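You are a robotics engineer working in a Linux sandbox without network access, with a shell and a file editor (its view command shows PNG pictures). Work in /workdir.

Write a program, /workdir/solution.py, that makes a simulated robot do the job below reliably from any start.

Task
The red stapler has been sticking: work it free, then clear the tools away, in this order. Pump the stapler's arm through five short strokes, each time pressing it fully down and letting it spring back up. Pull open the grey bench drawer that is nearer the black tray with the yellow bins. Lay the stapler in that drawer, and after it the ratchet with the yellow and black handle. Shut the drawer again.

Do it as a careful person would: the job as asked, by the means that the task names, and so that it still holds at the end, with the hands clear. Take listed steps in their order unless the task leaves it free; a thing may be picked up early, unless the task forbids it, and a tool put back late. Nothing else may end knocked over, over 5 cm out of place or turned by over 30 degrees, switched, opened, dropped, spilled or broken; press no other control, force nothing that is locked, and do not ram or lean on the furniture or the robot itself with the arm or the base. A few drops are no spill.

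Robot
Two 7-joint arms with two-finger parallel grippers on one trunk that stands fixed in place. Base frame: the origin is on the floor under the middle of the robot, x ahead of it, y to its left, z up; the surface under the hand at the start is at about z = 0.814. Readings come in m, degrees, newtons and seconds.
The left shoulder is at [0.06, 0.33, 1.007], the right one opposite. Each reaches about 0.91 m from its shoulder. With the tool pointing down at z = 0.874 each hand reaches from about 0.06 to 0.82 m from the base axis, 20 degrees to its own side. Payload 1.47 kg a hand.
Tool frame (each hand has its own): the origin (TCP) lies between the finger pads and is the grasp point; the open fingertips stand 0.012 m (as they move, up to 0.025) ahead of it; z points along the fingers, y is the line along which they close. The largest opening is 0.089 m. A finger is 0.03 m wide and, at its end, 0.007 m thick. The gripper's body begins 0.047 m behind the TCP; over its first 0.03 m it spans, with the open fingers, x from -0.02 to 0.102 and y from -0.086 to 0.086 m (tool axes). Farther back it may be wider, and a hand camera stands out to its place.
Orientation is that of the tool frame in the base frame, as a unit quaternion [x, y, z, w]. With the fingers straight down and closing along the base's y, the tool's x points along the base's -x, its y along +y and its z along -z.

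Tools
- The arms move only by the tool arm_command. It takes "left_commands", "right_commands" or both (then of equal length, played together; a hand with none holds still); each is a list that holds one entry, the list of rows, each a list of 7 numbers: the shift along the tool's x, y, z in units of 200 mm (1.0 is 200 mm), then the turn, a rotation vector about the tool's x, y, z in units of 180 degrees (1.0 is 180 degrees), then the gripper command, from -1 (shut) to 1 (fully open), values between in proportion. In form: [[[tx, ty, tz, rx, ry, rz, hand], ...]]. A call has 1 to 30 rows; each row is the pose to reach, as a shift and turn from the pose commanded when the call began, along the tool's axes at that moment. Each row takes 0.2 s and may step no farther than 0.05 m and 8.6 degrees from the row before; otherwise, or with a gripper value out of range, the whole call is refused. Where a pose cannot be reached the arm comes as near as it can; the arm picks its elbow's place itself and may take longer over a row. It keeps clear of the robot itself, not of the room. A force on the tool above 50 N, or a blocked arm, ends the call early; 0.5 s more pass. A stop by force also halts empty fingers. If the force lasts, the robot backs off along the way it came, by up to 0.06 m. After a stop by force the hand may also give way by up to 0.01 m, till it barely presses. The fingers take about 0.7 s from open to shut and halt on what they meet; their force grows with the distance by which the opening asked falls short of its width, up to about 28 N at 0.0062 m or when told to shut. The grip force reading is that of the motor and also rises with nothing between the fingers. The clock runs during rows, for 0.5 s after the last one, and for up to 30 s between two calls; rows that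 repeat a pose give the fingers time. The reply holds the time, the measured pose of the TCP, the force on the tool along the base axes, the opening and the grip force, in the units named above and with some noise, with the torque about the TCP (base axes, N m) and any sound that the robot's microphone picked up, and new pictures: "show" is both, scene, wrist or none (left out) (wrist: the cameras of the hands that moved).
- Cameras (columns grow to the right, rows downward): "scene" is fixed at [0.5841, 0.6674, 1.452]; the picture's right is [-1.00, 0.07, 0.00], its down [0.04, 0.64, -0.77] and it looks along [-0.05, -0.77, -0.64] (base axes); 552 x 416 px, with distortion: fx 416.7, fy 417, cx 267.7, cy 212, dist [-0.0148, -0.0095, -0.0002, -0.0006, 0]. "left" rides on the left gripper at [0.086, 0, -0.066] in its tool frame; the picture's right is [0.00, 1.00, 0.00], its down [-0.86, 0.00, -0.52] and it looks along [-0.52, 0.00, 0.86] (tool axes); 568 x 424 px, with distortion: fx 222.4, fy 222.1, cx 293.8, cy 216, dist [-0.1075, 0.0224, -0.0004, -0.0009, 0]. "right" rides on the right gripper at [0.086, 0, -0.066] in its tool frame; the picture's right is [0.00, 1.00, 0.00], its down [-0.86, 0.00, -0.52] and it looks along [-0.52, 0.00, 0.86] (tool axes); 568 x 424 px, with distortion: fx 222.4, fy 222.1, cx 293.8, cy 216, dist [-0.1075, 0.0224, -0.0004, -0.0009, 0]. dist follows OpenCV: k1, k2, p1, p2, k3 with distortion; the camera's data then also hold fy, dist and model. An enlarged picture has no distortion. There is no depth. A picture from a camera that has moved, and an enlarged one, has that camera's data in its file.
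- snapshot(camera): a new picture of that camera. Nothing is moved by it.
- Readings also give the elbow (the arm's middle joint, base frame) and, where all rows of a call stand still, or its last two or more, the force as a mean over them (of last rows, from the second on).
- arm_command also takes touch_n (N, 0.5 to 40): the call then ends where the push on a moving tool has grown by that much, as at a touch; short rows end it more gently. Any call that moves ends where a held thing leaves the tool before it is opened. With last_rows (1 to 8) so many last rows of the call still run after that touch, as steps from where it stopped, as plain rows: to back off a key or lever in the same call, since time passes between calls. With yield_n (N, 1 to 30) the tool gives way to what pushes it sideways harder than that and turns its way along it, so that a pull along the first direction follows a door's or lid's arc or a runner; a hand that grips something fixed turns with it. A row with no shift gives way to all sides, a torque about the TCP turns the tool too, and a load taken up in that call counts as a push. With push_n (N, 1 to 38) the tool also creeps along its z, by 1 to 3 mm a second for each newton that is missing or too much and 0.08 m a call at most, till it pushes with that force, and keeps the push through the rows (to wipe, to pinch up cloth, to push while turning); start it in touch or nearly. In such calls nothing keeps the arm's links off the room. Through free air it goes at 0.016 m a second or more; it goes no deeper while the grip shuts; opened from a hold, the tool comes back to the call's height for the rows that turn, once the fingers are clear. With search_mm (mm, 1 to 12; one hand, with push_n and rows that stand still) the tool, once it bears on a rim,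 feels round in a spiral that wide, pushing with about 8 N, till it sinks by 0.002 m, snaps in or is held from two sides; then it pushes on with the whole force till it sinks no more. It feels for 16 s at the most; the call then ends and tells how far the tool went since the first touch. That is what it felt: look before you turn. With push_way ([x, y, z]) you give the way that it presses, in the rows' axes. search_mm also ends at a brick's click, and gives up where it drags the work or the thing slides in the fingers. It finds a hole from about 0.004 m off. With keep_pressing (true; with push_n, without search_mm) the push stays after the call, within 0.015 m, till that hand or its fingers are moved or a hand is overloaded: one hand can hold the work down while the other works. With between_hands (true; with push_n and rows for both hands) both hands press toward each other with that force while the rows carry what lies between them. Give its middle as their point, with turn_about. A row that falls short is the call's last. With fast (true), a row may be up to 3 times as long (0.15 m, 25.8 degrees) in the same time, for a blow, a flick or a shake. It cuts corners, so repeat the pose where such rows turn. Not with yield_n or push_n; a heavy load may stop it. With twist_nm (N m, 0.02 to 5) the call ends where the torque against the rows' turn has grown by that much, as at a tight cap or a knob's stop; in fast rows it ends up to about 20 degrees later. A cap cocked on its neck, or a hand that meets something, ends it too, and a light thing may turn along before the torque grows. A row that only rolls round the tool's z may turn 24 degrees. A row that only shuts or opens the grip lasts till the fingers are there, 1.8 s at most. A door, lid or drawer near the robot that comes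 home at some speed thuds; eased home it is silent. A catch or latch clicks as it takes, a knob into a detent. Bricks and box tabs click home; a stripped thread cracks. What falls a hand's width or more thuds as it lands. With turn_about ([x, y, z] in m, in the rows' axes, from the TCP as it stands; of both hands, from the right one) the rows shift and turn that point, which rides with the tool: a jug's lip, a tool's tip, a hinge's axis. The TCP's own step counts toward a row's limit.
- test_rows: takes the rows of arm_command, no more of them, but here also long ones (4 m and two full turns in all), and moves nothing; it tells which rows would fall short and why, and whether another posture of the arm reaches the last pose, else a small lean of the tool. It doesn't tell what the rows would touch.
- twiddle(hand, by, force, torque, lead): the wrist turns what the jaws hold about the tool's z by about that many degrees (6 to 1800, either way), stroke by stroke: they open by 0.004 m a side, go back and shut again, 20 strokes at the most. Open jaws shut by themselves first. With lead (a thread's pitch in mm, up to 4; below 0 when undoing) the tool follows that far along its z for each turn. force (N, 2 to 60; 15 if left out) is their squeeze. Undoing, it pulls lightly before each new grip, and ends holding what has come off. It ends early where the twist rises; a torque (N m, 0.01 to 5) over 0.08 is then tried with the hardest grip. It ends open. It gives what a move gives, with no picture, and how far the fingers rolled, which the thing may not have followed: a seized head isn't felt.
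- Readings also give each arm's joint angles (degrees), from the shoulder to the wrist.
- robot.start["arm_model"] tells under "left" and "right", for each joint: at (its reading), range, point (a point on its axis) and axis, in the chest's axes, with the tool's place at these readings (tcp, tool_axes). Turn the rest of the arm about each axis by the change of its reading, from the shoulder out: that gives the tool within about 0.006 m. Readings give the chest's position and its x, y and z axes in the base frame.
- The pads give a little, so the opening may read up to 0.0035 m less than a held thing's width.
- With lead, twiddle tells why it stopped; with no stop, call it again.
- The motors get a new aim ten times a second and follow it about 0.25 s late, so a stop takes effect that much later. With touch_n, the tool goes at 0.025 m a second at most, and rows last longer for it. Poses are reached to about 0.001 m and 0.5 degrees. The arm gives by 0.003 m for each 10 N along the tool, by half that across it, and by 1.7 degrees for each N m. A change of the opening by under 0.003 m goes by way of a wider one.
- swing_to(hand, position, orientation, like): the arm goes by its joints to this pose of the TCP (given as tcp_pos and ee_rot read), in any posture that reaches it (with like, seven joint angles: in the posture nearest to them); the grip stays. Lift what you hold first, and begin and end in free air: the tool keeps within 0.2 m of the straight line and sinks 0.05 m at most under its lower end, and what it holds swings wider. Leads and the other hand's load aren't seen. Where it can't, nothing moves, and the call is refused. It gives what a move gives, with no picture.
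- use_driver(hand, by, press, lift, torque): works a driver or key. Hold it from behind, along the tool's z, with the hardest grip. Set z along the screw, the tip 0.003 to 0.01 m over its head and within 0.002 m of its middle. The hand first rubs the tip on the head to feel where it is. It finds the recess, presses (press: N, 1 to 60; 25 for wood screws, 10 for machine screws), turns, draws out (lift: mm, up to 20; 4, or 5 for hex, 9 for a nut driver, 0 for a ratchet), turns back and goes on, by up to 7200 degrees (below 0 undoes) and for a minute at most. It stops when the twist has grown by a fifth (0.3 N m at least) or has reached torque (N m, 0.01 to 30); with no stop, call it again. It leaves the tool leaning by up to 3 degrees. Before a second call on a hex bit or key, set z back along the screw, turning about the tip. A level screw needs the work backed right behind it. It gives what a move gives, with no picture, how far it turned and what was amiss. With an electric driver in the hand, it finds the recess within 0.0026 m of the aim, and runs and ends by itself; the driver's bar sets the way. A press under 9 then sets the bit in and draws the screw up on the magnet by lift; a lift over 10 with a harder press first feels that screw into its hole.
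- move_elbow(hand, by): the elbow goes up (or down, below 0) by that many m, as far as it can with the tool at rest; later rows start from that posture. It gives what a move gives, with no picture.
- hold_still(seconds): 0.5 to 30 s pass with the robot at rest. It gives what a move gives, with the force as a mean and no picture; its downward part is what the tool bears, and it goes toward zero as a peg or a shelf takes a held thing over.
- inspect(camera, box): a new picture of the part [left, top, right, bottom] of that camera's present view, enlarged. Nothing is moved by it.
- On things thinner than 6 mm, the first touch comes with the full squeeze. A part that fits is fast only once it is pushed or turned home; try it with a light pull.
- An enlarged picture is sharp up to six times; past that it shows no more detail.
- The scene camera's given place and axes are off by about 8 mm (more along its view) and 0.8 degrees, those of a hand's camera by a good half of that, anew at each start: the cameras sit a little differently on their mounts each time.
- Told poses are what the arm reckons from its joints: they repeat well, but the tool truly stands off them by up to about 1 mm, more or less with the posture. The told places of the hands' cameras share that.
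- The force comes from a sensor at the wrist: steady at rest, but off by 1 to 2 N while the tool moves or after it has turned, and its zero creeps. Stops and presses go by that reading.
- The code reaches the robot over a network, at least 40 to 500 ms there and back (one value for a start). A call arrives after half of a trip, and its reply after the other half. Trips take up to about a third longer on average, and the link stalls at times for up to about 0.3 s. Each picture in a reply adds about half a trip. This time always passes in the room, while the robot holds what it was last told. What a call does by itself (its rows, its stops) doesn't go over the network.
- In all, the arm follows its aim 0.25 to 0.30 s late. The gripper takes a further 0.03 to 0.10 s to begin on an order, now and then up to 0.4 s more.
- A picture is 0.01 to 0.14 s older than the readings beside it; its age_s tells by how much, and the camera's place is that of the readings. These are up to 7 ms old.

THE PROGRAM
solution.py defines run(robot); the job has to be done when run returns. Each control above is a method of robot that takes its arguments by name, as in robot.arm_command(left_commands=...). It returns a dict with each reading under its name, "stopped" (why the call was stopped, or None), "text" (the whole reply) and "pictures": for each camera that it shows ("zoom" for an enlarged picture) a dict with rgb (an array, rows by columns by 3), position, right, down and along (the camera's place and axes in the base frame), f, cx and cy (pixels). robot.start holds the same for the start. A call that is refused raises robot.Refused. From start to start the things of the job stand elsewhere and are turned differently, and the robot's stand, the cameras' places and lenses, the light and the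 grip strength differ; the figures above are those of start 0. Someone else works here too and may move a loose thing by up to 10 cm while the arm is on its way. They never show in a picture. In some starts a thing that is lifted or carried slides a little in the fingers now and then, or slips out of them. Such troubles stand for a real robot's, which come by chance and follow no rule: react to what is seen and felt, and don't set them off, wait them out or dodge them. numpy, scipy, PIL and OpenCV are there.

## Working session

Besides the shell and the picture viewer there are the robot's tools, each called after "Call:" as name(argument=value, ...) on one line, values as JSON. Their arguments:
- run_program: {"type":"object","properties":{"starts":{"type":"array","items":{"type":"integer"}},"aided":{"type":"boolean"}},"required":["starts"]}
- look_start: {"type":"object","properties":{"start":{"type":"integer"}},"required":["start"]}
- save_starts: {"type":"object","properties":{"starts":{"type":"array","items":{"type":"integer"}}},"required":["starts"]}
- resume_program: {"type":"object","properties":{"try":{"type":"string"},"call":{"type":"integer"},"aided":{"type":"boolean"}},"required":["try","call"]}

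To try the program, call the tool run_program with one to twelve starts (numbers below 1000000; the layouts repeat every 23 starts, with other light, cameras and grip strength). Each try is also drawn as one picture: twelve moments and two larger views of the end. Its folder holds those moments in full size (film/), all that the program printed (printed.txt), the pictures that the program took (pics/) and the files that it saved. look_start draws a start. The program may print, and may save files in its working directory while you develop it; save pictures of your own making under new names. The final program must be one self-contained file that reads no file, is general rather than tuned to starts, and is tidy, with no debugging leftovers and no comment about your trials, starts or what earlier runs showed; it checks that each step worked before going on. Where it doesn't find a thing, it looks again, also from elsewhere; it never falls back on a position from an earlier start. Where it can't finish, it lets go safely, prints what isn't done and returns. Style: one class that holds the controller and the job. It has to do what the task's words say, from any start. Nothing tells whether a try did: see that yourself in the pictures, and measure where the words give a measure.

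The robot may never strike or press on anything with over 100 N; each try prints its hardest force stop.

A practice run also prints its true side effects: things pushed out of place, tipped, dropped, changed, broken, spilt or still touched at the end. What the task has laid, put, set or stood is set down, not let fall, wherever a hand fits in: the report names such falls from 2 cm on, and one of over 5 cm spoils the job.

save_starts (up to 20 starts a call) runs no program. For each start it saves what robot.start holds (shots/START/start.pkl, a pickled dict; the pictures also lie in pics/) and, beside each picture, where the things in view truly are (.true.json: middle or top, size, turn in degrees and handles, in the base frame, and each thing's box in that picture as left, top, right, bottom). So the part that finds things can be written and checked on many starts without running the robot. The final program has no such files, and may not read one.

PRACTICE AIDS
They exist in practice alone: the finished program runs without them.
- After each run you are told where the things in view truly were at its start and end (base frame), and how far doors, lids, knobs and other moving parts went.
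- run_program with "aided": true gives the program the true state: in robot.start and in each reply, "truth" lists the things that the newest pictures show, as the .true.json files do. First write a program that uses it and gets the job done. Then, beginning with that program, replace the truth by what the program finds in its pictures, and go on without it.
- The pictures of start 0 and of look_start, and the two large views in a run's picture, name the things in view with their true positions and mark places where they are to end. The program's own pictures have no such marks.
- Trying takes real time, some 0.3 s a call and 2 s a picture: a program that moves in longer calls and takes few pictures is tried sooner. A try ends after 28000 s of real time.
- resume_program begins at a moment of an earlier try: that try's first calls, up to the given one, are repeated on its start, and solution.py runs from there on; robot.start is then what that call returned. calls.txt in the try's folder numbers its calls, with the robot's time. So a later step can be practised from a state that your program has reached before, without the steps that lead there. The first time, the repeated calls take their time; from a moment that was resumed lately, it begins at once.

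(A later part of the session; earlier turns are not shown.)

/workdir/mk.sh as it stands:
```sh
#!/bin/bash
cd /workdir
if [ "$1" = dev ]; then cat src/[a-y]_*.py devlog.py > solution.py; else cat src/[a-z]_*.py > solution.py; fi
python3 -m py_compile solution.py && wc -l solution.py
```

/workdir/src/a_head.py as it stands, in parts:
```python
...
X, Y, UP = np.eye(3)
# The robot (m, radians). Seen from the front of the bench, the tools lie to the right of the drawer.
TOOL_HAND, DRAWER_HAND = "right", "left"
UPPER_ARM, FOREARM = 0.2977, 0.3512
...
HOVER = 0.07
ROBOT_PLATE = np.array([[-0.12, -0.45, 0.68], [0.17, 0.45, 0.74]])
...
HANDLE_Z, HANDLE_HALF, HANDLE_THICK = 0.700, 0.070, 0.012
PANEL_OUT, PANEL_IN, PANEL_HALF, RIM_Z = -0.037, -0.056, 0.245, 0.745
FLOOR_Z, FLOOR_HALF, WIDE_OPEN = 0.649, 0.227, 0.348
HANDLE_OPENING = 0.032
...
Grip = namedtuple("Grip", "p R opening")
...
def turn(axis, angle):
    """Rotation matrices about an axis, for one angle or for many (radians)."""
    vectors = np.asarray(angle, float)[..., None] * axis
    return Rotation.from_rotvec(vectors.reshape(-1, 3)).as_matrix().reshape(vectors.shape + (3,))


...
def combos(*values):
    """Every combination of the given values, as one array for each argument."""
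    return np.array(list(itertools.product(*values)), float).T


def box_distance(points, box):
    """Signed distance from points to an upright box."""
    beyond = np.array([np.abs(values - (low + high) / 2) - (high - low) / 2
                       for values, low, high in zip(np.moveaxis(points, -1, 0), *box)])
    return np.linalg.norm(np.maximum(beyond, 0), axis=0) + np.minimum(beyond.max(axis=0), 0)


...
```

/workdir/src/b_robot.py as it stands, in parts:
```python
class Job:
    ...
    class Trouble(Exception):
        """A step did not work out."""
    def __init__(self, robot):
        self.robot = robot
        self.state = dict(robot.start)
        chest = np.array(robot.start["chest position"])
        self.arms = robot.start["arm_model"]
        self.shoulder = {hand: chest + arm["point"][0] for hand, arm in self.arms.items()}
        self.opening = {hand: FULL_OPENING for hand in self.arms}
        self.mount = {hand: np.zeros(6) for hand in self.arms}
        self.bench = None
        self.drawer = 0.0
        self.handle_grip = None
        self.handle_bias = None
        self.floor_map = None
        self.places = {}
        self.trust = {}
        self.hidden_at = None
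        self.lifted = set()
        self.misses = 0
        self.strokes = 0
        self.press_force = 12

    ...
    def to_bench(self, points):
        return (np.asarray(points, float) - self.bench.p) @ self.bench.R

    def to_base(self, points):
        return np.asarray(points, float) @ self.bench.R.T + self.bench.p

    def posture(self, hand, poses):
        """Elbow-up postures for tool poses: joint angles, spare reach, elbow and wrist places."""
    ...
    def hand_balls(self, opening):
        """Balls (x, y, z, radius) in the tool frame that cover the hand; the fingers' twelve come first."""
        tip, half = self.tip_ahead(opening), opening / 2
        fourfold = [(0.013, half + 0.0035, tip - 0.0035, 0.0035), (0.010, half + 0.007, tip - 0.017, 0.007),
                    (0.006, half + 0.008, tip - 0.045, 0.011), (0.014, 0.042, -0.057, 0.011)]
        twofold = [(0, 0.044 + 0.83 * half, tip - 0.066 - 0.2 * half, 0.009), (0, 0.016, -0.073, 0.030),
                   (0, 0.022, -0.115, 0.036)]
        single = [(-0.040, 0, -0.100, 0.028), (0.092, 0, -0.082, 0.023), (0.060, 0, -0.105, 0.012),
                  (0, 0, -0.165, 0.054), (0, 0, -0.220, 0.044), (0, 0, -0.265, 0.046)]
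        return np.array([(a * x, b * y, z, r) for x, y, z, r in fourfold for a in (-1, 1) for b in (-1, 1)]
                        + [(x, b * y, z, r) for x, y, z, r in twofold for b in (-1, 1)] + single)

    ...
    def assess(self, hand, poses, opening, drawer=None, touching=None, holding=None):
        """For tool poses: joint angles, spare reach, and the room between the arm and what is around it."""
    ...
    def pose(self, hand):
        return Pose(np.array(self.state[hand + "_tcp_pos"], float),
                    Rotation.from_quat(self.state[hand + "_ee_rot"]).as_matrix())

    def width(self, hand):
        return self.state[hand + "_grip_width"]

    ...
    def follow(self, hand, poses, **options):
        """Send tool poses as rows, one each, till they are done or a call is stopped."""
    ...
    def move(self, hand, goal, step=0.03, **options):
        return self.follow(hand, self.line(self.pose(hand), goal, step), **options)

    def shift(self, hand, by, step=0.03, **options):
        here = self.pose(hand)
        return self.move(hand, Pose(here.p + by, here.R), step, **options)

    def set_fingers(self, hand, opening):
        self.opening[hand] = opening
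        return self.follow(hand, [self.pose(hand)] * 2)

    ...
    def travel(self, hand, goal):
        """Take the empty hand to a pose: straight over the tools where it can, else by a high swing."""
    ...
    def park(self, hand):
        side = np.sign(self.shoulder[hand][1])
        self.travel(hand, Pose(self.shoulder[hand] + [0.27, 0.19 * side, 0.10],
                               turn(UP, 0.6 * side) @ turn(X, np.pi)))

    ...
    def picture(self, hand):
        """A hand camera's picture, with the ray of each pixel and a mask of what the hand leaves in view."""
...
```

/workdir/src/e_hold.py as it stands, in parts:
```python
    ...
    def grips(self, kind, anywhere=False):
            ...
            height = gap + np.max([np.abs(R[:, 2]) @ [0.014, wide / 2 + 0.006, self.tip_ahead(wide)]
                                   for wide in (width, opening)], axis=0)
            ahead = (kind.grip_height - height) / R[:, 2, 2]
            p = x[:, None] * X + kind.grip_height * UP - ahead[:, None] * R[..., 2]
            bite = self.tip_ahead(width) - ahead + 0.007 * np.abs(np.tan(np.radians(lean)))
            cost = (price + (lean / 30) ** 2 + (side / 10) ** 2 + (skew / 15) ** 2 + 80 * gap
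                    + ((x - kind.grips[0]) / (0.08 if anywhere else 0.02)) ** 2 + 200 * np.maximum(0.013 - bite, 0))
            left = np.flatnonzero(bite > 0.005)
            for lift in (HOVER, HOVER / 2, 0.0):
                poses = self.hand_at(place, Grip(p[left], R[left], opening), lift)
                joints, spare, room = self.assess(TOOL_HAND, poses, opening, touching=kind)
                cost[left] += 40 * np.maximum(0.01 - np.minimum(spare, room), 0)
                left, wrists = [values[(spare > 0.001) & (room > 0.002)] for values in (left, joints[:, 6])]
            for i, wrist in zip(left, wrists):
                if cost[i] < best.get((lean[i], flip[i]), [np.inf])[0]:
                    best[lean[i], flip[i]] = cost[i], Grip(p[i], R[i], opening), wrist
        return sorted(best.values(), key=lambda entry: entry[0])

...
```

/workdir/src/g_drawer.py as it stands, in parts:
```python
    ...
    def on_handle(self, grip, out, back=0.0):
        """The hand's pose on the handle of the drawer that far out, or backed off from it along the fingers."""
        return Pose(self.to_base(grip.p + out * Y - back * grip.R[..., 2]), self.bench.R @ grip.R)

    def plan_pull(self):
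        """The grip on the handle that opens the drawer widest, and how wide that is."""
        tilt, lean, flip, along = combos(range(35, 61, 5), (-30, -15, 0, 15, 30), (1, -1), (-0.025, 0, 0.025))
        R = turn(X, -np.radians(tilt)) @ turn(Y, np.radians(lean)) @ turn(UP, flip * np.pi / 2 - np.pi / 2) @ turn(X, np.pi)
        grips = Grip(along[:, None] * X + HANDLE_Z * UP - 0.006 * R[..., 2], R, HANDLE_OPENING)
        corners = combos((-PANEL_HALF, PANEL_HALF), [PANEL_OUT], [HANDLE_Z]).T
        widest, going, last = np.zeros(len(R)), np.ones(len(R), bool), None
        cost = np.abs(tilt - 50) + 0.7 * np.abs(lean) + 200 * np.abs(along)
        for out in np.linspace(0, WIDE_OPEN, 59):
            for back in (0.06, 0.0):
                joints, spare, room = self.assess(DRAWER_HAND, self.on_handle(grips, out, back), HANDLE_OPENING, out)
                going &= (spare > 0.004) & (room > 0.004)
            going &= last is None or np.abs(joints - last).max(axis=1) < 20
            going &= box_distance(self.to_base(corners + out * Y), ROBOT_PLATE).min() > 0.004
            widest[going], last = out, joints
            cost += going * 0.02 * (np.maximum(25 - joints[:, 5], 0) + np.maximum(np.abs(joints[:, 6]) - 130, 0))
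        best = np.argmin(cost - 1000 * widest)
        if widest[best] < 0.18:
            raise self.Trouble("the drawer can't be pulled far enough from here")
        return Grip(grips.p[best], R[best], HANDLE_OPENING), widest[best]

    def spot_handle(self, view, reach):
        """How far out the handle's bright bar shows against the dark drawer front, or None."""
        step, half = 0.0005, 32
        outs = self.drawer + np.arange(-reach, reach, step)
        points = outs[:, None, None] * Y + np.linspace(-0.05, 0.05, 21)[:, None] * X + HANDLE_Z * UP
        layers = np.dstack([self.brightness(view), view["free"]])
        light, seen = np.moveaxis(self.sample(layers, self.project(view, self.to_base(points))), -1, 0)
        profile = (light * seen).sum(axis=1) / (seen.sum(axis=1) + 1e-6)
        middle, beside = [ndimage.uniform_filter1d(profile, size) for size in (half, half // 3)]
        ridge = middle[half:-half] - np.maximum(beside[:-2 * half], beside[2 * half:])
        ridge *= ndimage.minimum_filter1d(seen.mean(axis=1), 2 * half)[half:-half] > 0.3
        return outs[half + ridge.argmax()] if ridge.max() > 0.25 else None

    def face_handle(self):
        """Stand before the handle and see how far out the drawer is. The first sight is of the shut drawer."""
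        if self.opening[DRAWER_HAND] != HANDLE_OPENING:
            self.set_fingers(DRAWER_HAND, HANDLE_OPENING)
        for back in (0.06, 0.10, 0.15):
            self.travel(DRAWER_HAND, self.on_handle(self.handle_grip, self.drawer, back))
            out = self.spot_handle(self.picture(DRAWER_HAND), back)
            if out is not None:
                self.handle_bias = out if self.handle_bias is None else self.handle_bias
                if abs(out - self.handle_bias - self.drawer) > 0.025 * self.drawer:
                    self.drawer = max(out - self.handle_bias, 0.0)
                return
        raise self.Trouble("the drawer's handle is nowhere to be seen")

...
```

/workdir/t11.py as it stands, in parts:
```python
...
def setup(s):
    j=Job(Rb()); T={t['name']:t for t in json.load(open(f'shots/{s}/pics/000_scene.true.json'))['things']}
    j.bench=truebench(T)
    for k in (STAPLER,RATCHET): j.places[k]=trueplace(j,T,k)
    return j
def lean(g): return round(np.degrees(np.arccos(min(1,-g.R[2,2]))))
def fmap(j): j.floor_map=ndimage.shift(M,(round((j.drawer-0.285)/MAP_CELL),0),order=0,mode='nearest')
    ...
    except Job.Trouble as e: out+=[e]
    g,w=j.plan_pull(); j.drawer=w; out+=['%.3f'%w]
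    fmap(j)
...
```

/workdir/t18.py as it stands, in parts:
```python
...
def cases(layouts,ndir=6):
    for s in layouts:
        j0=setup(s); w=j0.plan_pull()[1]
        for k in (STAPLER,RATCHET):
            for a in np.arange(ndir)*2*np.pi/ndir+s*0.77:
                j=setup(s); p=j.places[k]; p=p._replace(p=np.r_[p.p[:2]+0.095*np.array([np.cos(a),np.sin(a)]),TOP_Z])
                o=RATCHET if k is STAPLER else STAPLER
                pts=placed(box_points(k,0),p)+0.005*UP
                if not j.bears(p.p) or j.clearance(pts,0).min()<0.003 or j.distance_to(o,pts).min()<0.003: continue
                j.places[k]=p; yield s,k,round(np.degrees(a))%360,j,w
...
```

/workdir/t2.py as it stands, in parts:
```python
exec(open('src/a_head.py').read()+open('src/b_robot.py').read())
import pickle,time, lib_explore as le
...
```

Call:
resume_program(try="010_start43", call=18)

```text
start 43: the program ran to its end; ended at 49 s after 9 calls; force stops 0; side effects: scale is still touched; picture: runs/011_start43/film.png
truly, at the start (base frame, m): stapler arm middle [0.882, -0.09, 0.867], turned to -0.0 degrees (shut 0.0, open 9.0); right bench drawer middle [0.706, 0.081, 0.679], slid to 0.0 (shut 0.0, open 0.36); stapler middle [0.883, -0.09, 0.842], turned 171.0 degrees; ratchet middle [0.805, -0.188, 0.842], turned -10.0 degrees; scale power key middle [0.622, 0.04, 0.869], slid to -0.0 (shut 0.0, open 0.002); tare key middle [0.622, 0.0, 0.869], slid to -0.0 (shut 0.0, open 0.002); parts scale middle [0.725, 0.115, 0.863], turned -90.0 degrees
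truly, at the end (base frame, m): stapler arm middle [0.882, -0.09, 0.867], turned to -0.0 degrees (shut 0.0, open 9.0); right bench drawer middle [0.706, 0.081, 0.679], slid to 0.0 (shut 0.0, open 0.36); stapler middle [0.883, -0.09, 0.842], turned 171.0 degrees; ratchet middle [0.805, -0.188, 0.842], turned -10.0 degrees; parts scale middle [0.725, 0.115, 0.863], turned -90.0 degrees; tare key middle [0.622, 0.0, 0.869], slid to -0.0 (shut 0.0, open 0.002); scale power key middle [0.622, 0.04, 0.869], slid to -0.0 (shut 0.0, open 0.002); shuttle remote middle [1.111, 0.098, 0.841], turned -90.0 degrees; nut middle [0.63, 0.523, 0.844], turned 25.0 degrees; print key middle [0.655, 0.655, 0.901], slid to -0.0 (shut 0.0, open 0.002); spanner middle [0.615, 0.181, 0.653], turned -87.0 degrees; nut middle [0.652, 0.565, 0.844], turned -21.0 degrees; nut middle [0.658, 0.532, 0.844], turned 2.0 degrees; steel parts dish middle [0.66, 0.535, 0.847], turned -90.0 degrees; nut middle [0.664, 0.504, 0.844], turned -90.0 degrees; parts bin middle [0.77, -0.517, 0.877], turned -90.0 degrees
truly, parts that move: stapler arm turns from 0 (shut) to 9 (open) degrees: -0 at the start, -0 to -0 on the way, -0 at the end; right bench drawer slides from 0 (shut) to 360 (open) mm: 0 at the start, 0 to 0 on the way, 0 at the end; scale power key slides from 0 (shut) to 2 (open) mm: -0 at the start, -0 to -0 on the way, -0 at the end; tare key slides from 0 (shut) to 2 (open) mm: -0 at the start, -0 to -0 on the way, -0 at the end; print key slides from 0 (shut) to 2 (open) mm: -0 at the start, -0 to -0 on the way, -0 at the end; down key slides from 0 (shut) to 2 (open) mm: -0 at the start, -0 to -0 on the way, -0 at the end; come key slides from 0 (shut) to 2 (open) mm: -0 at the start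, -0 to -0 on the way, -0 at the end; go key slides from 0 (shut) to 2 (open) mm: -0 at the start, -0 to -0 on the way, -0 at the end
free [ 0.8553 -0.0864  0.8792] [0.6, -0.3, -0.2] [0.01, 0.05, 0.03] 0.0661
touch [ 0.8558 -0.0864  0.8694] [-0.1, -0.2, 0.2] [0.01, 0.0, 0.0] 0.0661
press [ 0.856  -0.0863  0.869 ] [-1.2, -1.3, 3.2] [0.19, 0.0, 0.06] 0.0661
tool F [-0.38257569 -0.6336954  -3.90538935] M [-0.17736337 -0.01578357  0.06397746] R [[-0.84134257  0.15225111  0.51861574]
 [ 0.22302874  0.97180379  0.0765217 ]
 [-0.49234223  0.18004718 -0.85157627]]
```

```bash
cd /workdir && d=$(ls -d runs/011*) && cat $d/printed.txt && python3 -c "
import cv2,numpy as np
a,b=cv2.imread('$d/w.png'),cv2.imread('$d/z.png'); cv2.imwrite('pics/a.png',np.hstack([a,cv2.resize(b,(568,424))]))"
```

```text
free [ 0.8553 -0.0864  0.8792] [0.6, -0.3, -0.2] [0.01, 0.05, 0.03] 0.0661
touch [ 0.8558 -0.0864  0.8694] [-0.1, -0.2, 0.2] [0.01, 0.0, 0.0] 0.0661
press [ 0.856  -0.0863  0.869 ] [-1.2, -1.3, 3.2] [0.19, 0.0, 0.06] 0.0661
tool F [-0.38257569 -0.6336954  -3.90538935] M [-0.17736337 -0.01578357  0.06397746] R [[-0.84134257  0.15225111  0.51861574]
 [ 0.22302874  0.97180379  0.0765217 ]
 [-0.49234223  0.18004718 -0.85157627]]
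```

View /workdir/pics/a.png

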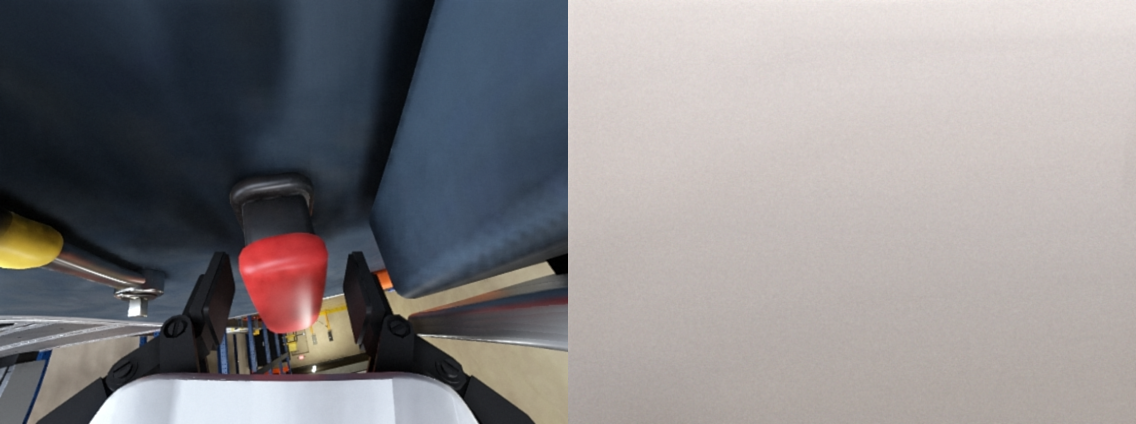

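```bash
cd /workdir && python3 - <<'E'
s=open('src/b_robot.py').read()
s=s.replace('''                    (0.006, half + 0.008, tip - 0.045, 0.011), (0.014, 0.042, -0.057, 0.011)]
        twofold = [(0, 0.044 + 0.83 * half, tip - 0.066 - 0.2 * half, 0.009), (0, 0.016, -0.073, 0.030),
                   (0, 0.022, -0.115, 0.036)]
''','''                    (0.006, half + 0.008, tip - 0.045, 0.011), (0.014, 0.042, -0.057, 0.011),
                    (0.006, 0.026 + 0.92 * half, tip - 0.056 - 0.1 * half, 0.011),
                    (0.006, 0.044 + 0.83 * half, tip - 0.066 - 0.2 * half, 0.009)]
        twofold = [(0, 0.016, -0.073, 0.030), (0, 0.022, -0.115, 0.036)]
''')
s=s.replace("        self.handle_grip = None\n","        self.pull = None\n")
open('src/b_robot.py','w').write(s)

s=open('src/a_head.py').read()
s=s.replace('TOOL_HAND, DRAWER_HAND = "right", "left"','TOOL_HAND, OTHER_HAND = "right", "left"')
open('src/a_head.py','w').write(s)
for f in ('src/c_bench.py','src/j_job.py'):
    s=open(f).read().replace('DRAWER_HAND','OTHER_HAND'); open(f,'w').write(s)

s=open('src/e_hold.py').read()
s=s.replace("left, wrists = [values[(spare > 0.001) & (room > 0.002)] for values in (left, joints[:, 6])]","fits = (spare > 0.001) & (room > 0.002 + 0.002 * min(self.misses, 3))\n                left, wrists = left[fits], joints[fits, 6]")
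s=s.replace("cost[left] += 40 * np.maximum(0.01 - np.minimum(spare, room), 0)","cost[left] += 40 * np.maximum(0.01 - spare, 0) + 100 * np.maximum(0.008 - room, 0)")
s=s.replace("for lift in (HOVER, HOVER / 2, 0.0):","for lift in (HOVER, 0.04, 0.015, 0.0):")
open('src/e_hold.py','w').write(s)

s=open('src/g_drawer.py').read()
a=s.index("    def plan_pull("); b=s.index("    def spot_handle(")
s=s[:a]+'''    def plan_pull(self, hand):
        """The grip on the handle with which a hand opens the drawer widest: (cost, hand, grip, how wide)."""
        tilt, lean, flip, along = combos(range(30, 61, 5), range(-30, 31, 15), (0, 180), (-0.025, 0, 0.025))
        R = turn(X, -np.radians(tilt)) @ turn(Y, np.radians(lean)) @ turn(UP, np.radians(flip)) @ turn(X, np.pi)
        grips = Grip(along[:, None] * X + HANDLE_Z * UP - 0.006 * R[..., 2], R, HANDLE_OPENING)
        corners = combos((-PANEL_HALF, PANEL_HALF), [PANEL_OUT], [HANDLE_Z]).T
        widest, going, last = np.zeros(len(R)), np.ones(len(R), bool), None
        cost = np.abs(tilt - 50) + 0.7 * np.abs(lean) + 200 * np.abs(along)
        for out in np.linspace(0, WIDE_OPEN, 59):
            for back in (0.06, 0.04, 0.02, 0.0):
                joints, spare, room = self.assess(hand, self.on_handle(grips, out, back), HANDLE_OPENING, out)
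                going &= (spare > 0.004) & (room > 0.004) & (joints[:, 3] < 155)
            going &= last is None or np.abs(joints - last).max(axis=1) < 20
            going &= box_distance(self.to_base(corners + out * Y), ROBOT_PLATE).min() > 0.004
            widest[going], last = out, joints
            cost += going * 0.02 * (np.maximum(25 - joints[:, 5], 0) + np.maximum(np.abs(joints[:, 6]) - 130, 0)
                                    + np.maximum(joints[:, 3] - 135, 0))
        cost -= 1000 * widest
        best = cost.argmin()
        return cost[best], hand, Grip(grips.p[best], R[best], HANDLE_OPENING), widest[best]

'''+s[b:]
a=s.index("    def face_handle(")
s=s[:a]+'''    def face_handle(self, hand, grip):
        """Stand before the handle, and see whether the drawer is still as far out as the hand left it."""
        for back in (0.06, 0.10, 0.15):
            self.travel(hand, self.on_handle(grip, self.drawer, back))
            out = self.spot_handle(self.picture(hand), back)
            if out is not None:
                out -= self.handle_bias.setdefault(hand, out - self.drawer)
                if abs(out - self.drawer) > 0.025 * self.drawer:
                    self.drawer = max(out, 0.0)
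                return

    def slide_drawer(self, goal):
        """Take the handle, bring the drawer to that opening, let go, and look where it has stayed."""
        hand, grip = self.pull
        self.park(OTHER_HAND if hand == TOOL_HAND else TOOL_HAND)
        self.set_fingers(hand, grip.opening)
        self.face_handle(hand, grip)
        self.move(hand, self.on_handle(grip, self.drawer, 0.04))
        if not self.move(hand, self.on_handle(grip, self.drawer), 0.005, touch_n=6)["stopped"]:
            self.set_fingers(hand, 0.0)
            if abs(self.width(hand) - HANDLE_THICK) < 0.005:
                ease = (1 - np.cos(np.linspace(0, np.pi, 28)[1:])) / 2
                outs = self.drawer + ease * (max(goal, 0.008) - self.drawer)
                self.follow(hand, [self.on_handle(grip, out) for out in outs])
                if goal == 0 and not self.state["stopped"]:
                    self.move(hand, self.on_handle(grip, -0.012), 0.0008, touch_n=10)
                self.drawer = max((self.to_bench(self.pose(hand).p) - grip.p)[1], 0.0)
            self.set_fingers(hand, grip.opening)
        self.shift(hand, -0.06 * self.pose(hand).R[:, 2], 0.015)
        self.face_handle(hand, grip)

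    def open_drawer(self):
        _, hand, grip, widest = min((self.plan_pull(hand) for hand in self.arms), key=lambda plan: plan[0])
        if widest < 0.18:
            raise self.Trouble("the drawer can't be pulled far enough from here")
        self.pull = hand, grip
        self.slide_drawer(widest)
        if self.drawer < widest - 0.025:
            raise self.Trouble("the drawer did not come far enough out")
        self.park(hand)

    def shut_drawer(self):
        self.slide_drawer(0.0)
        if self.drawer > 0.003:
            raise self.Trouble("the drawer did not go home")

'''
open('src/g_drawer.py','w').write(s)
s=open('src/b_robot.py').read()
s=s.replace("self.handle_bias = None","self.handle_bias = {}")
open('src/b_robot.py','w').write(s)
s=open('t11.py').read()
s=s.replace("def lean(g)","def pull(j): return min((j.plan_pull(h) for h in j.arms),key=lambda p:p[0])\ndef lean(g)").replace("g,w=j.plan_pull();","_,h,g,w=pull(j);").replace("out+=['%.3f'%w]","out+=[h,g.R[:,2].round(1),'%.3f'%w]")
open('t11.py','w').write(s)
s=open('t18.py').read().replace("j0.plan_pull()[1]","pull(j0)[3]"); open('t18.py','w').write(s)
E
python3 - <<'E'
import sys; sys.path.insert(0,'/workdir'); sys.argv=sys.argv[:1]
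from t11 import *
for s in (0,2,7,8,10,13,20,22):
    j=setup(s); t=time.time()
    for h in j.arms:
        c,h,g,w=j.plan_pull(h); print(s,h,round(c),g.R[:,2].round(2),g.R[0,0].round(1),g.p[0].round(3),round(w,3),j.posture(h,j.on_handle(g,w,0.06))[0].round()[0].astype(int),end=' | ')
    print('%.1f'%(time.time()-t))
E
```

```text
0 left -347 [ 0.   -0.77 -0.64] 1.0 0.0 0.348 [-24  18   0 149  96  47 -68] | 0 right -312 [ 0.5  -0.56 -0.66] 0.9 -0.028 0.348 [ 72  69   0  55 -60  58  52] | 2.0
2 left -348 [ 0.   -0.77 -0.64] 1.0 0.0 0.348 [-23  30   0 127  92  45 -60] | 2 right 0 [ 0.   -0.77 -0.64] 1.0 0.0 0.0 [ 45  87   0  23 -51  78  12] | 2.1
7 left -341 [ 0.   -0.77 -0.64] 1.0 0.025 0.348 [-23  16   0 151 103  46 -76] | 7 right -327 [ 0.5  -0.66 -0.56] 0.9 -0.003 0.348 [ 76  71   0  56 -64  66  52] | 2.0
8 left -348 [ 0.   -0.77 -0.64] 1.0 0.0 0.348 [-37  27   0 133  78  50 -60] | 8 right 0 [ 0.   -0.77 -0.64] 1.0 0.0 0.0 [ 52  86   0  23 -50  83  20] | 2.0
10 left -178 [ 0.5  -0.43 -0.75] -0.9 -0.028 0.228 [ 70  11   0 151 -46  52  28] | 10 right -208 [ 0.   -0.5  -0.87] 1.0 0.0 0.228 [ 78  31   0 115 -49  39  28] | 2.0
13 left -185 [-0.5  -0.43 -0.75] 0.9 0.003 0.228 [ 22   9   0 155  92  39 -28] | 13 right -228 [ 0.   -0.77 -0.64] 1.0 0.0 0.228 [ 79  47   0  94 -41  77  60] | 2.0
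20 left -194 [ 0.26 -0.48 -0.84] -1.0 -0.002 0.228 [ 70   8   0 151 -57  41  36] | 20 right -207 [ 0.   -0.5  -0.87] 1.0 0.0 0.228 [ 74  19   0 135 -59  33  36] | 2.0
22 left -284 [-0.5  -0.75 -0.43] 0.9 0.028 0.324 [-17  26   0 155  85  64 -76] | 22 right -330 [ 0.   -0.77 -0.64] 1.0 0.0 0.33 [ 82  60   0  70 -38  86  52] | 2.1
```

```bash
cd /workdir && ./mk.sh dev
```

```text
1238 solution.py
```

Call:
run_program(starts=[43,56,36,45,37,38,39,40,41,42], aided=true)

```text
start 43: the program ran to its end; ended at 266 s after 121 calls; force stops 0; side effects: none; picture: runs/012_start43/film.png
truly, at the start (base frame, m): stapler arm middle [0.882, -0.09, 0.867], turned to -0.0 degrees (shut 0.0, open 9.0); right bench drawer middle [0.706, 0.081, 0.679], slid to 0.0 (shut 0.0, open 0.36); stapler middle [0.883, -0.09, 0.842], turned 171.0 degrees; ratchet middle [0.805, -0.188, 0.842], turned -10.0 degrees; scale power key middle [0.622, 0.04, 0.869], slid to -0.0 (shut 0.0, open 0.002); tare key middle [0.622, 0.0, 0.869], slid to -0.0 (shut 0.0, open 0.002); parts scale middle [0.725, 0.115, 0.863], turned -90.0 degrees
truly, at the end (base frame, m): stapler arm middle [0.65, -0.039, 0.693], turned to -0.0 degrees (shut 0.0, open 9.0); right bench drawer middle [0.706, 0.081, 0.679], slid to 0.0 (shut 0.0, open 0.36); stapler middle [0.645, -0.038, 0.668], turned -90.0 degrees; nut middle [0.63, 0.523, 0.844], turned 25.0 degrees; print key middle [0.655, 0.655, 0.901], slid to -0.0 (shut 0.0, open 0.002); nut middle [0.652, 0.565, 0.844], turned -21.0 degrees; nut middle [0.658, 0.532, 0.844], turned 2.0 degrees; steel parts dish middle [0.66, 0.535, 0.847], turned -90.0 degrees; nut middle [0.664, 0.504, 0.844], turned -90.0 degrees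; nut middle [0.686, 0.519, 0.844], turned -67.0 degrees; nut middle [0.69, 0.546, 0.844], turned -44.0 degrees
truly, parts that move: stapler arm turns from 0 (shut) to 9 (open) degrees: -0 at the start, -0 to 0.6 on the way, -0 at the end; right bench drawer slides from 0 (shut) to 360 (open) mm: 0 at the start, 0 to 226.1 on the way, 0 at the end; scale power key slides from 0 (shut) to 2 (open) mm: -0 at the start, -0 to -0 on the way, -0 at the end; tare key slides from 0 (shut) to 2 (open) mm: -0 at the start, -0 to -0 on the way, -0 at the end; print key slides from 0 (shut) to 2 (open) mm: -0 at the start, -0 to -0 on the way, -0 at the end; remote power key slides from 0 (shut) to 2 (open) mm: -0 at the start, -0 to -0 on the way, -0 at the end; down key slides from 0 (shut) to 2 (open) mm: -0 at the start, -0 to -0 on the way, -0 at the end; lift key slides from 0 (shut) to 2 (open) mm: -0 at the start, -0 to -0 on the way, -0 at the end

start 56: the program ran to its end; ended at 104 s after 56 calls; force stops 0; side effects: none; picture: runs/012_start56/film.png
truly, at the start (base frame, m): stapler arm middle [0.836, -0.107, 0.867], turned to -0.0 degrees (shut 0.0, open 9.0); right bench drawer middle [0.706, 0.181, 0.679], slid to 0.0 (shut 0.0, open 0.36); stapler middle [0.835, -0.108, 0.842], turned 40.0 degrees; ratchet middle [0.695, -0.261, 0.842], turned -34.0 degrees; scale power key middle [0.622, 0.14, 0.869], slid to -0.0 (shut 0.0, open 0.002); tare key middle [0.622, 0.1, 0.869], slid to -0.0 (shut 0.0, open 0.002)
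truly, at the end (base frame, m): stapler arm middle [0.837, -0.107, 0.867], turned to -0.0 degrees (shut 0.0, open 9.0); right bench drawer middle [0.477, 0.181, 0.679], slid to 0.2292 (shut 0.0, open 0.36); stapler middle [0.836, -0.108, 0.842], turned 40.0 degrees; bench drawer2 top [0.568, 0.181, 0.649], turned -90.0 degrees; ratchet middle [0.695, -0.261, 0.842], turned -34.0 degrees; nut middle [0.63, 0.623, 0.844], turned 25.0 degrees; bolt middle [0.658, 0.457, 0.839], turned 66.0 degrees; nut middle [0.658, 0.632, 0.844], turned 2.0 degrees; nut middle [0.652, 0.665, 0.844], turned -21.0 degrees; steel parts dish middle [0.66, 0.635, 0.847], turned -90.0 degrees; bolt middle [0.684, 0.507, 0.839], turned -176.0 degrees
truly, parts that move: stapler arm turns from 0 (shut) to 9 (open) degrees: -0 at the start, -0 to -0 on the way, -0 at the end; right bench drawer slides from 0 (shut) to 360 (open) mm: 0 at the start, 0 to 229.2 on the way, 229.2 at the end; scale power key slides from 0 (shut) to 2 (open) mm: -0 at the start, -0 to -0 on the way, -0 at the end; tare key slides from 0 (shut) to 2 (open) mm: -0 at the start, -0 to -0 on the way, -0 at the end; remote power key slides from 0 (shut) to 2 (open) mm: -0 at the start, -0 to -0 on the way, -0 at the end; down key slides from 0 (shut) to 2 (open) mm: -0 at the start, -0 to -0 on the way, -0 at the end; lift key slides from 0 (shut) to 2 (open) mm: -0 at the start, -0 to -0 on the way, -0 at the end; come key slides from 0 (shut) to 2 (open) mm: -0 at the start, -0 to -0 on the way, -0 at the end

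start 36: the program ran to its end; ended at 255 s after 119 calls; force stops 0; side effects: none; picture: runs/012_start36/film.png
truly, at the start (base frame, m): stapler arm middle [0.735, -0.428, 0.867], turned to -0.0 degrees (shut 0.0, open 9.0); right bench drawer middle [0.627, -0.23, 0.679], slid to 0.0 (shut 0.0, open 0.36); stapler middle [0.736, -0.428, 0.842], turned -158.0 degrees; ratchet middle [0.721, -0.71, 0.842], turned 86.0 degrees; scale power key middle [0.539, -0.2, 0.869], slid to -0.0 (shut 0.0, open 0.002); tare key middle [0.511, -0.228, 0.869], slid to -0.0 (shut 0.0, open 0.002); parts scale middle [0.665, -0.219, 0.863], turned -135.0 degrees; bolt middle [0.788, 0.0, 0.839], turned 21.0 degrees; bolt middle [0.806, -0.032, 0.839], turned -134.0 degrees; bolt stock bin middle [0.835, -0.036, 0.889], turned 45.0 degrees; parts bin middle [0.25, -0.698, 0.877], turned -135.0 degrees
truly, at the end (base frame, m): stapler arm middle [0.371, -0.062, 0.69], turned to -0.0 degrees (shut 0.0, open 9.0); right bench drawer middle [0.465, -0.068, 0.679], slid to 0.2291 (shut 0.0, open 0.36); stapler middle [0.372, -0.061, 0.665], turned -120.0 degrees; bench drawer2 top [0.53, -0.132, 0.649], turned -135.0 degrees; ratchet middle [0.483, -0.113, 0.665], turned 75.0 degrees; parts bin middle [0.25, -0.698, 0.877], turned -135.0 degrees; tare key middle [0.511, -0.228, 0.869], slid to -0.0 (shut 0.0, open 0.002); parts bin middle [0.131, -0.815, 0.877], turned -134.0 degrees; scale power key middle [0.539, -0.2, 0.869], slid to -0.0 (shut 0.0, open 0.002)
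truly, parts that move: stapler arm turns from 0 (shut) to 9 (open) degrees: -0 at the start, -0 to 0.7 on the way, -0 at the end; right bench drawer slides from 0 (shut) to 360 (open) mm: 0 at the start, 0 to 229.2 on the way, 229.1 at the end; scale power key slides from 0 (shut) to 2 (open) mm: -0 at the start, -0 to -0 on the way, -0 at the end; tare key slides from 0 (shut) to 2 (open) mm: -0 at the start, -0 to -0 on the way, -0 at the end; down key slides from 0 (shut) to 2 (open) mm: -0 at the start, -0 to -0 on the way, -0 at the end; come key slides from 0 (shut) to 2 (open) mm: -0 at the start, -0 to -0 on the way, -0 at the end; remote power key slides from 0 (shut) to 2 (open) mm: -0 at the start, -0 to -0 on the way, -0 at the end; lift key slides from 0 (shut) to 2 (open) mm: -0 at the start, -0 to -0 on the way, -0 at the end

start 45: the program ran to its end; ended at 121 s after 60 calls; force stops 0; side effects: none; picture: runs/012_start45/film.png
truly, at the start (base frame, m): stapler arm middle [0.593, -0.507, 0.867], turned to -0.0 degrees (shut 0.0, open 9.0); right bench drawer middle [0.698, -0.23, 0.679], slid to 0.0 (shut 0.0, open 0.36); stapler middle [0.593, -0.508, 0.842], turned 101.0 degrees; ratchet middle [0.695, -0.733, 0.842], turned 8.0 degrees; parts bin middle [0.32, -0.698, 0.877], turned -135.0 degrees; parts bin middle [0.201, -0.815, 0.877], turned -134.0 degrees; tare key middle [0.582, -0.228, 0.869], slid to -0.0 (shut 0.0, open 0.002); scale power key middle [0.61, -0.2, 0.869], slid to -0.0 (shut 0.0, open 0.002)
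truly, at the end (base frame, m): stapler arm middle [0.593, -0.507, 0.867], turned to -0.0 degrees (shut 0.0, open 9.0); right bench drawer middle [0.474, -0.006, 0.679], slid to 0.3171 (shut 0.0, open 0.36); stapler middle [0.593, -0.508, 0.842], turned 101.0 degrees; bench drawer2 top [0.538, -0.07, 0.649], turned -135.0 degrees; ratchet middle [0.695, -0.733, 0.842], turned 8.0 degrees; parts bin middle [0.32, -0.698, 0.877], turned -135.0 degrees; parts bin middle [0.201, -0.815, 0.877], turned -134.0 degrees
truly, parts that move: stapler arm turns from 0 (shut) to 9 (open) degrees: -0 at the start, -0 to -0 on the way, -0 at the end; right bench drawer slides from 0 (shut) to 360 (open) mm: 0 at the start, 0 to 323.2 on the way, 317.1 at the end; tare key slides from 0 (shut) to 2 (open) mm: -0 at the start, -0 to -0 on the way, -0 at the end; scale power key slides from 0 (shut) to 2 (open) mm: -0 at the start, -0 to -0 on the way, -0 at the end; remote power key slides from 0 (shut) to 2 (open) mm: -0 at the start, -0 to -0 on the way, -0 at the end; down key slides from 0 (shut) to 2 (open) mm: -0 at the start, -0 to -0 on the way, -0 at the end; lift key slides from 0 (shut) to 2 (open) mm: -0 at the start, -0 to -0 on the way, -0 at the end; come key slides from 0 (shut) to 2 (open) mm: -0 at the start, -0 to -0 on the way, -0 at the end

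start 37: the program ran to its end; ended at 220 s after 105 calls; force stops 0; side effects: none; picture: runs/012_start37/film.png
truly, at the start (base frame, m): stapler arm middle [0.782, -0.193, 0.867], turned to -0.0 degrees (shut 0.0, open 9.0); right bench drawer middle [0.945, 0.018, 0.679], slid to 0.0 (shut 0.0, open 0.36); stapler middle [0.784, -0.194, 0.842], turned 145.0 degrees; ratchet middle [0.709, -0.387, 0.842], turned 146.0 degrees; parts bin middle [0.449, -0.568, 0.877], turned -134.0 degrees; parts bin middle [0.568, -0.45, 0.877], turned -135.0 degrees
truly, at the end (base frame, m): stapler arm middle [0.936, -0.114, 0.69], turned to -0.0 degrees (shut 0.0, open 9.0); right bench drawer middle [0.945, 0.018, 0.679], slid to 0.0 (shut 0.0, open 0.36); parts bin middle [0.449, -0.568, 0.877], turned -134.0 degrees; parts bin middle [0.568, -0.45, 0.877], turned -135.0 degrees
truly, parts that move: stapler arm turns from 0 (shut) to 9 (open) degrees: -0 at the start, -0 to -0 on the way, -0 at the end; right bench drawer slides from 0 (shut) to 360 (open) mm: 0 at the start, 0 to 343.8 on the way, 0 at the end; tare key slides from 0 (shut) to 2 (open) mm: -0 at the start, -0 to -0 on the way, -0 at the end; scale power key slides from 0 (shut) to 2 (open) mm: -0 at the start, -0 to -0 on the way, -0 at the end; remote power key slides from 0 (shut) to 2 (open) mm: -0 at the start, -0 to -0 on the way, -0 at the end; down key slides from 0 (shut) to 2 (open) mm: -0 at the start, -0 to -0 on the way, -0 at the end; lift key slides from 0 (shut) to 2 (open) mm: -0 at the start, -0 to -0 on the way, -0 at the end; come key slides from 0 (shut) to 2 (open) mm: -0 at the start, -0 to -0 on the way, -0 at the end

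start 38: the program ran to its end; ended at 230 s after 102 calls; force stops 0; side effects: none; picture: runs/012_start38/film.png
truly, at the start (base frame, m): stapler arm middle [0.556, -0.288, 0.867], turned to -0.0 degrees (shut 0.0, open 9.0); right bench drawer middle [0.875, -0.053, 0.679], slid to 0.0 (shut 0.0, open 0.36); stapler middle [0.555, -0.289, 0.842], turned 52.0 degrees; ratchet middle [0.698, -0.388, 0.842], turned 70.0 degrees
truly, at the end (base frame, m): stapler arm middle [0.879, -0.195, 0.69], turned to -0.0 degrees (shut 0.0, open 9.0); right bench drawer middle [0.875, -0.053, 0.679], slid to -0.0 (shut 0.0, open 0.36); parts bin middle [0.378, -0.638, 0.877], turned -134.0 degrees; parts bin middle [0.497, -0.521, 0.877], turned -135.0 degrees
truly, parts that move: stapler arm turns from 0 (shut) to 9 (open) degrees: -0 at the start, -0 to -0 on the way, -0 at the end; right bench drawer slides from 0 (shut) to 360 (open) mm: 0 at the start, 0 to 345.1 on the way, -0 at the end; tare key slides from 0 (shut) to 2 (open) mm: -0 at the start, -0 to -0 on the way, -0 at the end; remote power key slides from 0 (shut) to 2 (open) mm: -0 at the start, -0 to -0 on the way, -0 at the end; down key slides from 0 (shut) to 2 (open) mm: -0 at the start, -0 to -0 on the way, -0 at the end; scale power key slides from 0 (shut) to 2 (open) mm: -0 at the start, -0 to -0 on the way, -0 at the end; lift key slides from 0 (shut) to 2 (open) mm: -0 at the start, -0 to -0 on the way, -0 at the end; come key slides from 0 (shut) to 2 (open) mm: -0 at the start, -0 to -0 on the way, -0 at the end

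start 39: the program ran to its end; ended at 235 s after 102 calls; force stops 0; side effects: none; picture: runs/012_start39/film.png
truly, at the start (base frame, m): stapler arm middle [0.579, -0.184, 0.867], turned to -0.0 degrees (shut 0.0, open 9.0); right bench drawer middle [0.91, -0.018, 0.679], slid to 0.0 (shut 0.0, open 0.36); stapler middle [0.58, -0.184, 0.842], turned -153.0 degrees; ratchet middle [0.69, -0.374, 0.842], turned 70.0 degrees
truly, at the end (base frame, m): stapler arm middle [0.907, -0.155, 0.69], turned to -0.0 degrees (shut 0.0, open 9.0); right bench drawer middle [0.91, -0.018, 0.679], slid to -0.0 (shut 0.0, open 0.36); parts bin middle [0.414, -0.603, 0.877], turned -134.0 degrees; parts bin middle [0.533, -0.486, 0.877], turned -135.0 degrees
truly, parts that move: stapler arm turns from 0 (shut) to 9 (open) degrees: -0 at the start, -0 to 0.9 on the way, -0 at the end; right bench drawer slides from 0 (shut) to 360 (open) mm: 0 at the start, 0 to 345.1 on the way, -0 at the end; tare key slides from 0 (shut) to 2 (open) mm: -0 at the start, -0 to -0 on the way, -0 at the end; scale power key slides from 0 (shut) to 2 (open) mm: -0 at the start, -0 to -0 on the way, -0 at the end; remote power key slides from 0 (shut) to 2 (open) mm: -0 at the start, -0 to -0 on the way, -0 at the end; down key slides from 0 (shut) to 2 (open) mm: -0 at the start, -0 to -0 on the way, -0 at the end; lift key slides from 0 (shut) to 2 (open) mm: -0 at the start, -0 to -0 on the way, -0 at the end; come key slides from 0 (shut) to 2 (open) mm: -0 at the start, -0 to -0 on the way, -0 at the end

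start 40: the program ran to its end; ended at 274 s after 114 calls; force stops 0; side effects: none; picture: runs/012_start40/film.png
truly, at the start (base frame, m): stapler arm middle [0.557, -0.132, 0.867], turned to -0.0 degrees (shut 0.0, open 9.0); right bench drawer middle [0.875, 0.018, 0.679], slid to 0.0 (shut 0.0, open 0.36); stapler middle [0.557, -0.134, 0.842], turned 62.0 degrees; ratchet middle [0.681, -0.3, 0.842], turned 57.0 degrees; parts bin middle [0.497, -0.45, 0.877], turned -135.0 degrees; tare key middle [0.758, 0.02, 0.869], slid to -0.0 (shut 0.0, open 0.002)
truly, at the end (base frame, m): stapler arm middle [0.876, -0.124, 0.69], turned to -0.0 degrees (shut 0.0, open 9.0); right bench drawer middle [0.875, 0.018, 0.679], slid to -0.0 (shut 0.0, open 0.36); parts bin middle [0.378, -0.568, 0.877], turned -134.0 degrees; parts bin middle [0.497, -0.45, 0.877], turned -135.0 degrees
truly, parts that move: stapler arm turns from 0 (shut) to 9 (open) degrees: -0 at the start, -0 to -0 on the way, -0 at the end; right bench drawer slides from 0 (shut) to 360 (open) mm: 0 at the start, 0 to 344.9 on the way, -0 at the end; tare key slides from 0 (shut) to 2 (open) mm: -0 at the start, -0 to -0 on the way, -0 at the end; remote power key slides from 0 (shut) to 2 (open) mm: -0 at the start, -0 to -0 on the way, -0 at the end; down key slides from 0 (shut) to 2 (open) mm: -0 at the start, -0 to -0 on the way, -0 at the end; scale power key slides from 0 (shut) to 2 (open) mm: -0 at the start, -0 to -0 on the way, -0 at the end; lift key slides from 0 (shut) to 2 (open) mm: -0 at the start, -0 to -0 on the way, -0 at the end; come key slides from 0 (shut) to 2 (open) mm: -0 at the start, -0 to -0 on the way, -0 at the end

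start 41: the program ran to its end; ended at 234 s after 106 calls; force stops 0; side effects: none; picture: runs/012_start41/film.png
truly, at the start (base frame, m): stapler arm middle [0.721, -0.077, 0.867], turned to -0.0 degrees (shut 0.0, open 9.0); right bench drawer middle [0.875, 0.018, 0.679], slid to 0.0 (shut 0.0, open 0.36); stapler middle [0.72, -0.076, 0.842], turned -52.0 degrees; ratchet middle [0.692, -0.37, 0.842], turned 53.0 degrees; tare key middle [0.758, 0.02, 0.869], slid to -0.0 (shut 0.0, open 0.002); parts bin middle [0.497, -0.45, 0.877], turned -135.0 degrees; scale power key middle [0.787, 0.048, 0.869], slid to -0.0 (shut 0.0, open 0.002)
truly, at the end (base frame, m): stapler arm middle [0.908, -0.097, 0.69], turned to -0.0 degrees (shut 0.0, open 9.0); right bench drawer middle [0.875, 0.018, 0.679], slid to -0.0 (shut 0.0, open 0.36); parts bin middle [0.378, -0.568, 0.877], turned -134.0 degrees; parts bin middle [0.497, -0.45, 0.877], turned -135.0 degrees
truly, parts that move: stapler arm turns from 0 (shut) to 9 (open) degrees: -0 at the start, -0 to -0 on the way, -0 at the end; right bench drawer slides from 0 (shut) to 360 (open) mm: 0 at the start, 0 to 343 on the way, -0 at the end; tare key slides from 0 (shut) to 2 (open) mm: -0 at the start, -0 to -0 on the way, -0 at the end; scale power key slides from 0 (shut) to 2 (open) mm: -0 at the start, -0 to -0 on the way, -0 at the end; down key slides from 0 (shut) to 2 (open) mm: -0 at the start, -0 to -0 on the way, -0 at the end; remote power key slides from 0 (shut) to 2 (open) mm: -0 at the start, -0 to -0 on the way, -0 at the end; come key slides from 0 (shut) to 2 (open) mm: -0 at the start, -0 to -0 on the way, -0 at the end; lift key slides from 0 (shut)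 to 2 (open) mm: -0 at the start, -0 to -0 on the way, -0 at the end

start 42: the program ran to its end; ended at 226 s after 101 calls; force stops 0; side effects: none; picture: runs/012_start42/film.png
truly, at the start (base frame, m): stapler arm middle [0.633, -0.143, 0.867], turned to -0.0 degrees (shut 0.0, open 9.0); right bench drawer middle [0.839, -0.018, 0.679], slid to 0.0 (shut 0.0, open 0.36); stapler middle [0.633, -0.142, 0.842], turned -102.0 degrees; ratchet middle [0.562, -0.299, 0.842], turned -68.0 degrees; parts bin middle [0.343, -0.603, 0.877], turned -134.0 degrees; parts bin middle [0.462, -0.486, 0.877], turned -135.0 degrees
truly, at the end (base frame, m): right bench drawer middle [0.839, -0.018, 0.679], slid to 0.0 (shut 0.0, open 0.36); parts bin middle [0.343, -0.603, 0.877], turned -134.0 degrees; parts bin middle [0.462, -0.486, 0.877], turned -135.0 degrees
truly, parts that move: stapler arm turns from 0 (shut) to 9 (open) degrees: -0 at the start, -0 to -0 on the way, -0 at the end; right bench drawer slides from 0 (shut) to 360 (open) mm: 0 at the start, 0 to 345.9 on the way, 0 at the end; tare key slides from 0 (shut) to 2 (open) mm: -0 at the start, -0 to -0 on the way, -0 at the end; scale power key slides from 0 (shut) to 2 (open) mm: -0 at the start, -0 to -0 on the way, -0 at the end; remote power key slides from 0 (shut) to 2 (open) mm: -0 at the start, -0 to -0 on the way, -0 at the end; down key slides from 0 (shut) to 2 (open) mm: -0 at the start, -0 to -0 on the way, -0 at the end; come key slides from 0 (shut) to 2 (open) mm: -0 at the start, -0 to -0 on the way, -0 at the end; lift key slides from 0 (shut) to 2 (open) mm: -0 at the start, -0 to -0 on the way, -0 at the end
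```

```bash
cd /workdir && ./rep.sh 012
```

```text
012_start36 [15, 14, 15, 16, 15] h 0.931; h 0.871; miss v22 look_at ra; END 5 stapler [-0.062 0.101 0.649] tilt 0 ratchet [-0.021 -0.015 0.649] tilt 0; !! right hand did not get where it was sent; END 5 stapler [-0.062 0.101 0.649] tilt 0 ratchet [-0.021 -0.015 0.649] tilt 0; !! right hand did not get where it was sent; END 5 stapler [-0.062 0.101 0.649] tilt 0 ratchet [-0.021 -0.015 0.649] tilt 0; !! right hand did not get where it was sent
012_start37 [17, 18, 18, 16, 17] ERR v2 look_at st  [5.3 3.2 0. ] 5.0 lie; ERR v3 look_at ra  [1. 3.3 0. ] 12.8; h 0.871; h 0.871; END 5 stapler [-0.099 0.056 0.649] tilt 0 ratchet [-0.102 0.202 0.649] tilt 0
012_start38 [12, 13, 13, 13, 14] ERR v3 look_at st  [ 2.5 -6.1 0. ] 5.2 lie; h 0.871; h 0.871; END 5 stapler [-0.101 0.042 0.649] tilt 0 ratchet [-0.101 0.203 0.649] tilt 0
012_start39 [15, 15, 15, 15, 15] ERR v0 look_at st  [-1.6 2.9 0. ] -176.2; h 0.871; ERR v17 holds_well st  [-2.4 0.6 0. ] -179.0; h 0.871; END 5 stapler [-0.099 0.05 0.649] tilt 0 ratchet [-0.099 0.211 0.649] tilt 0
012_start40 [14, 15, 15, 14, 14] h 0.871; h 0.871; !! fingers did not get round the ratchet; h 0.871; END 5 stapler [-0.101 0.043 0.649] tilt 0 ratchet [-0.097 0.214 0.649] tilt 0
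012_start41 [15, 15, 15, 15, 14] h 0.871; miss v17 holds_well st; h 0.871; END 5 stapler [-0.057 0.041 0.649] tilt 0 ratchet [-0.099 0.205 0.649] tilt 0
012_start42 [16, 16, 15, 16, 16] h 0.871; h 0.871; END 5 stapler [-0.101 0.042 0.649] tilt 0 ratchet [-0.099 0.204 0.649] tilt 0
012_start43 [17, 17, 18, 17, 17] plan FETCH (array([-0.045, -0.005, 0.036]), array([ 0.34, 0.32, -0.88]), array([0. , 0.13, 0. ])); h 0.871; h 0.871; miss v23 holds_well ra; END 5 stapler [-0.12 0.087 0.649] tilt 10 ratchet [0.081 0.086 0.649] tilt 0
012_start45 [13, 14, 15, 16, 15] miss v4 look_at st; miss v4 look_at ra; !! right hand did not get where it was sent; !! right hand did not get where it was sent; !! right hand did not get where it was sent
012_start56 [16, 16, 15, 16, 16] !! right hand did not get where it was sent; !! right hand did not get where it was sent; !! right hand did not get where it was sent
```

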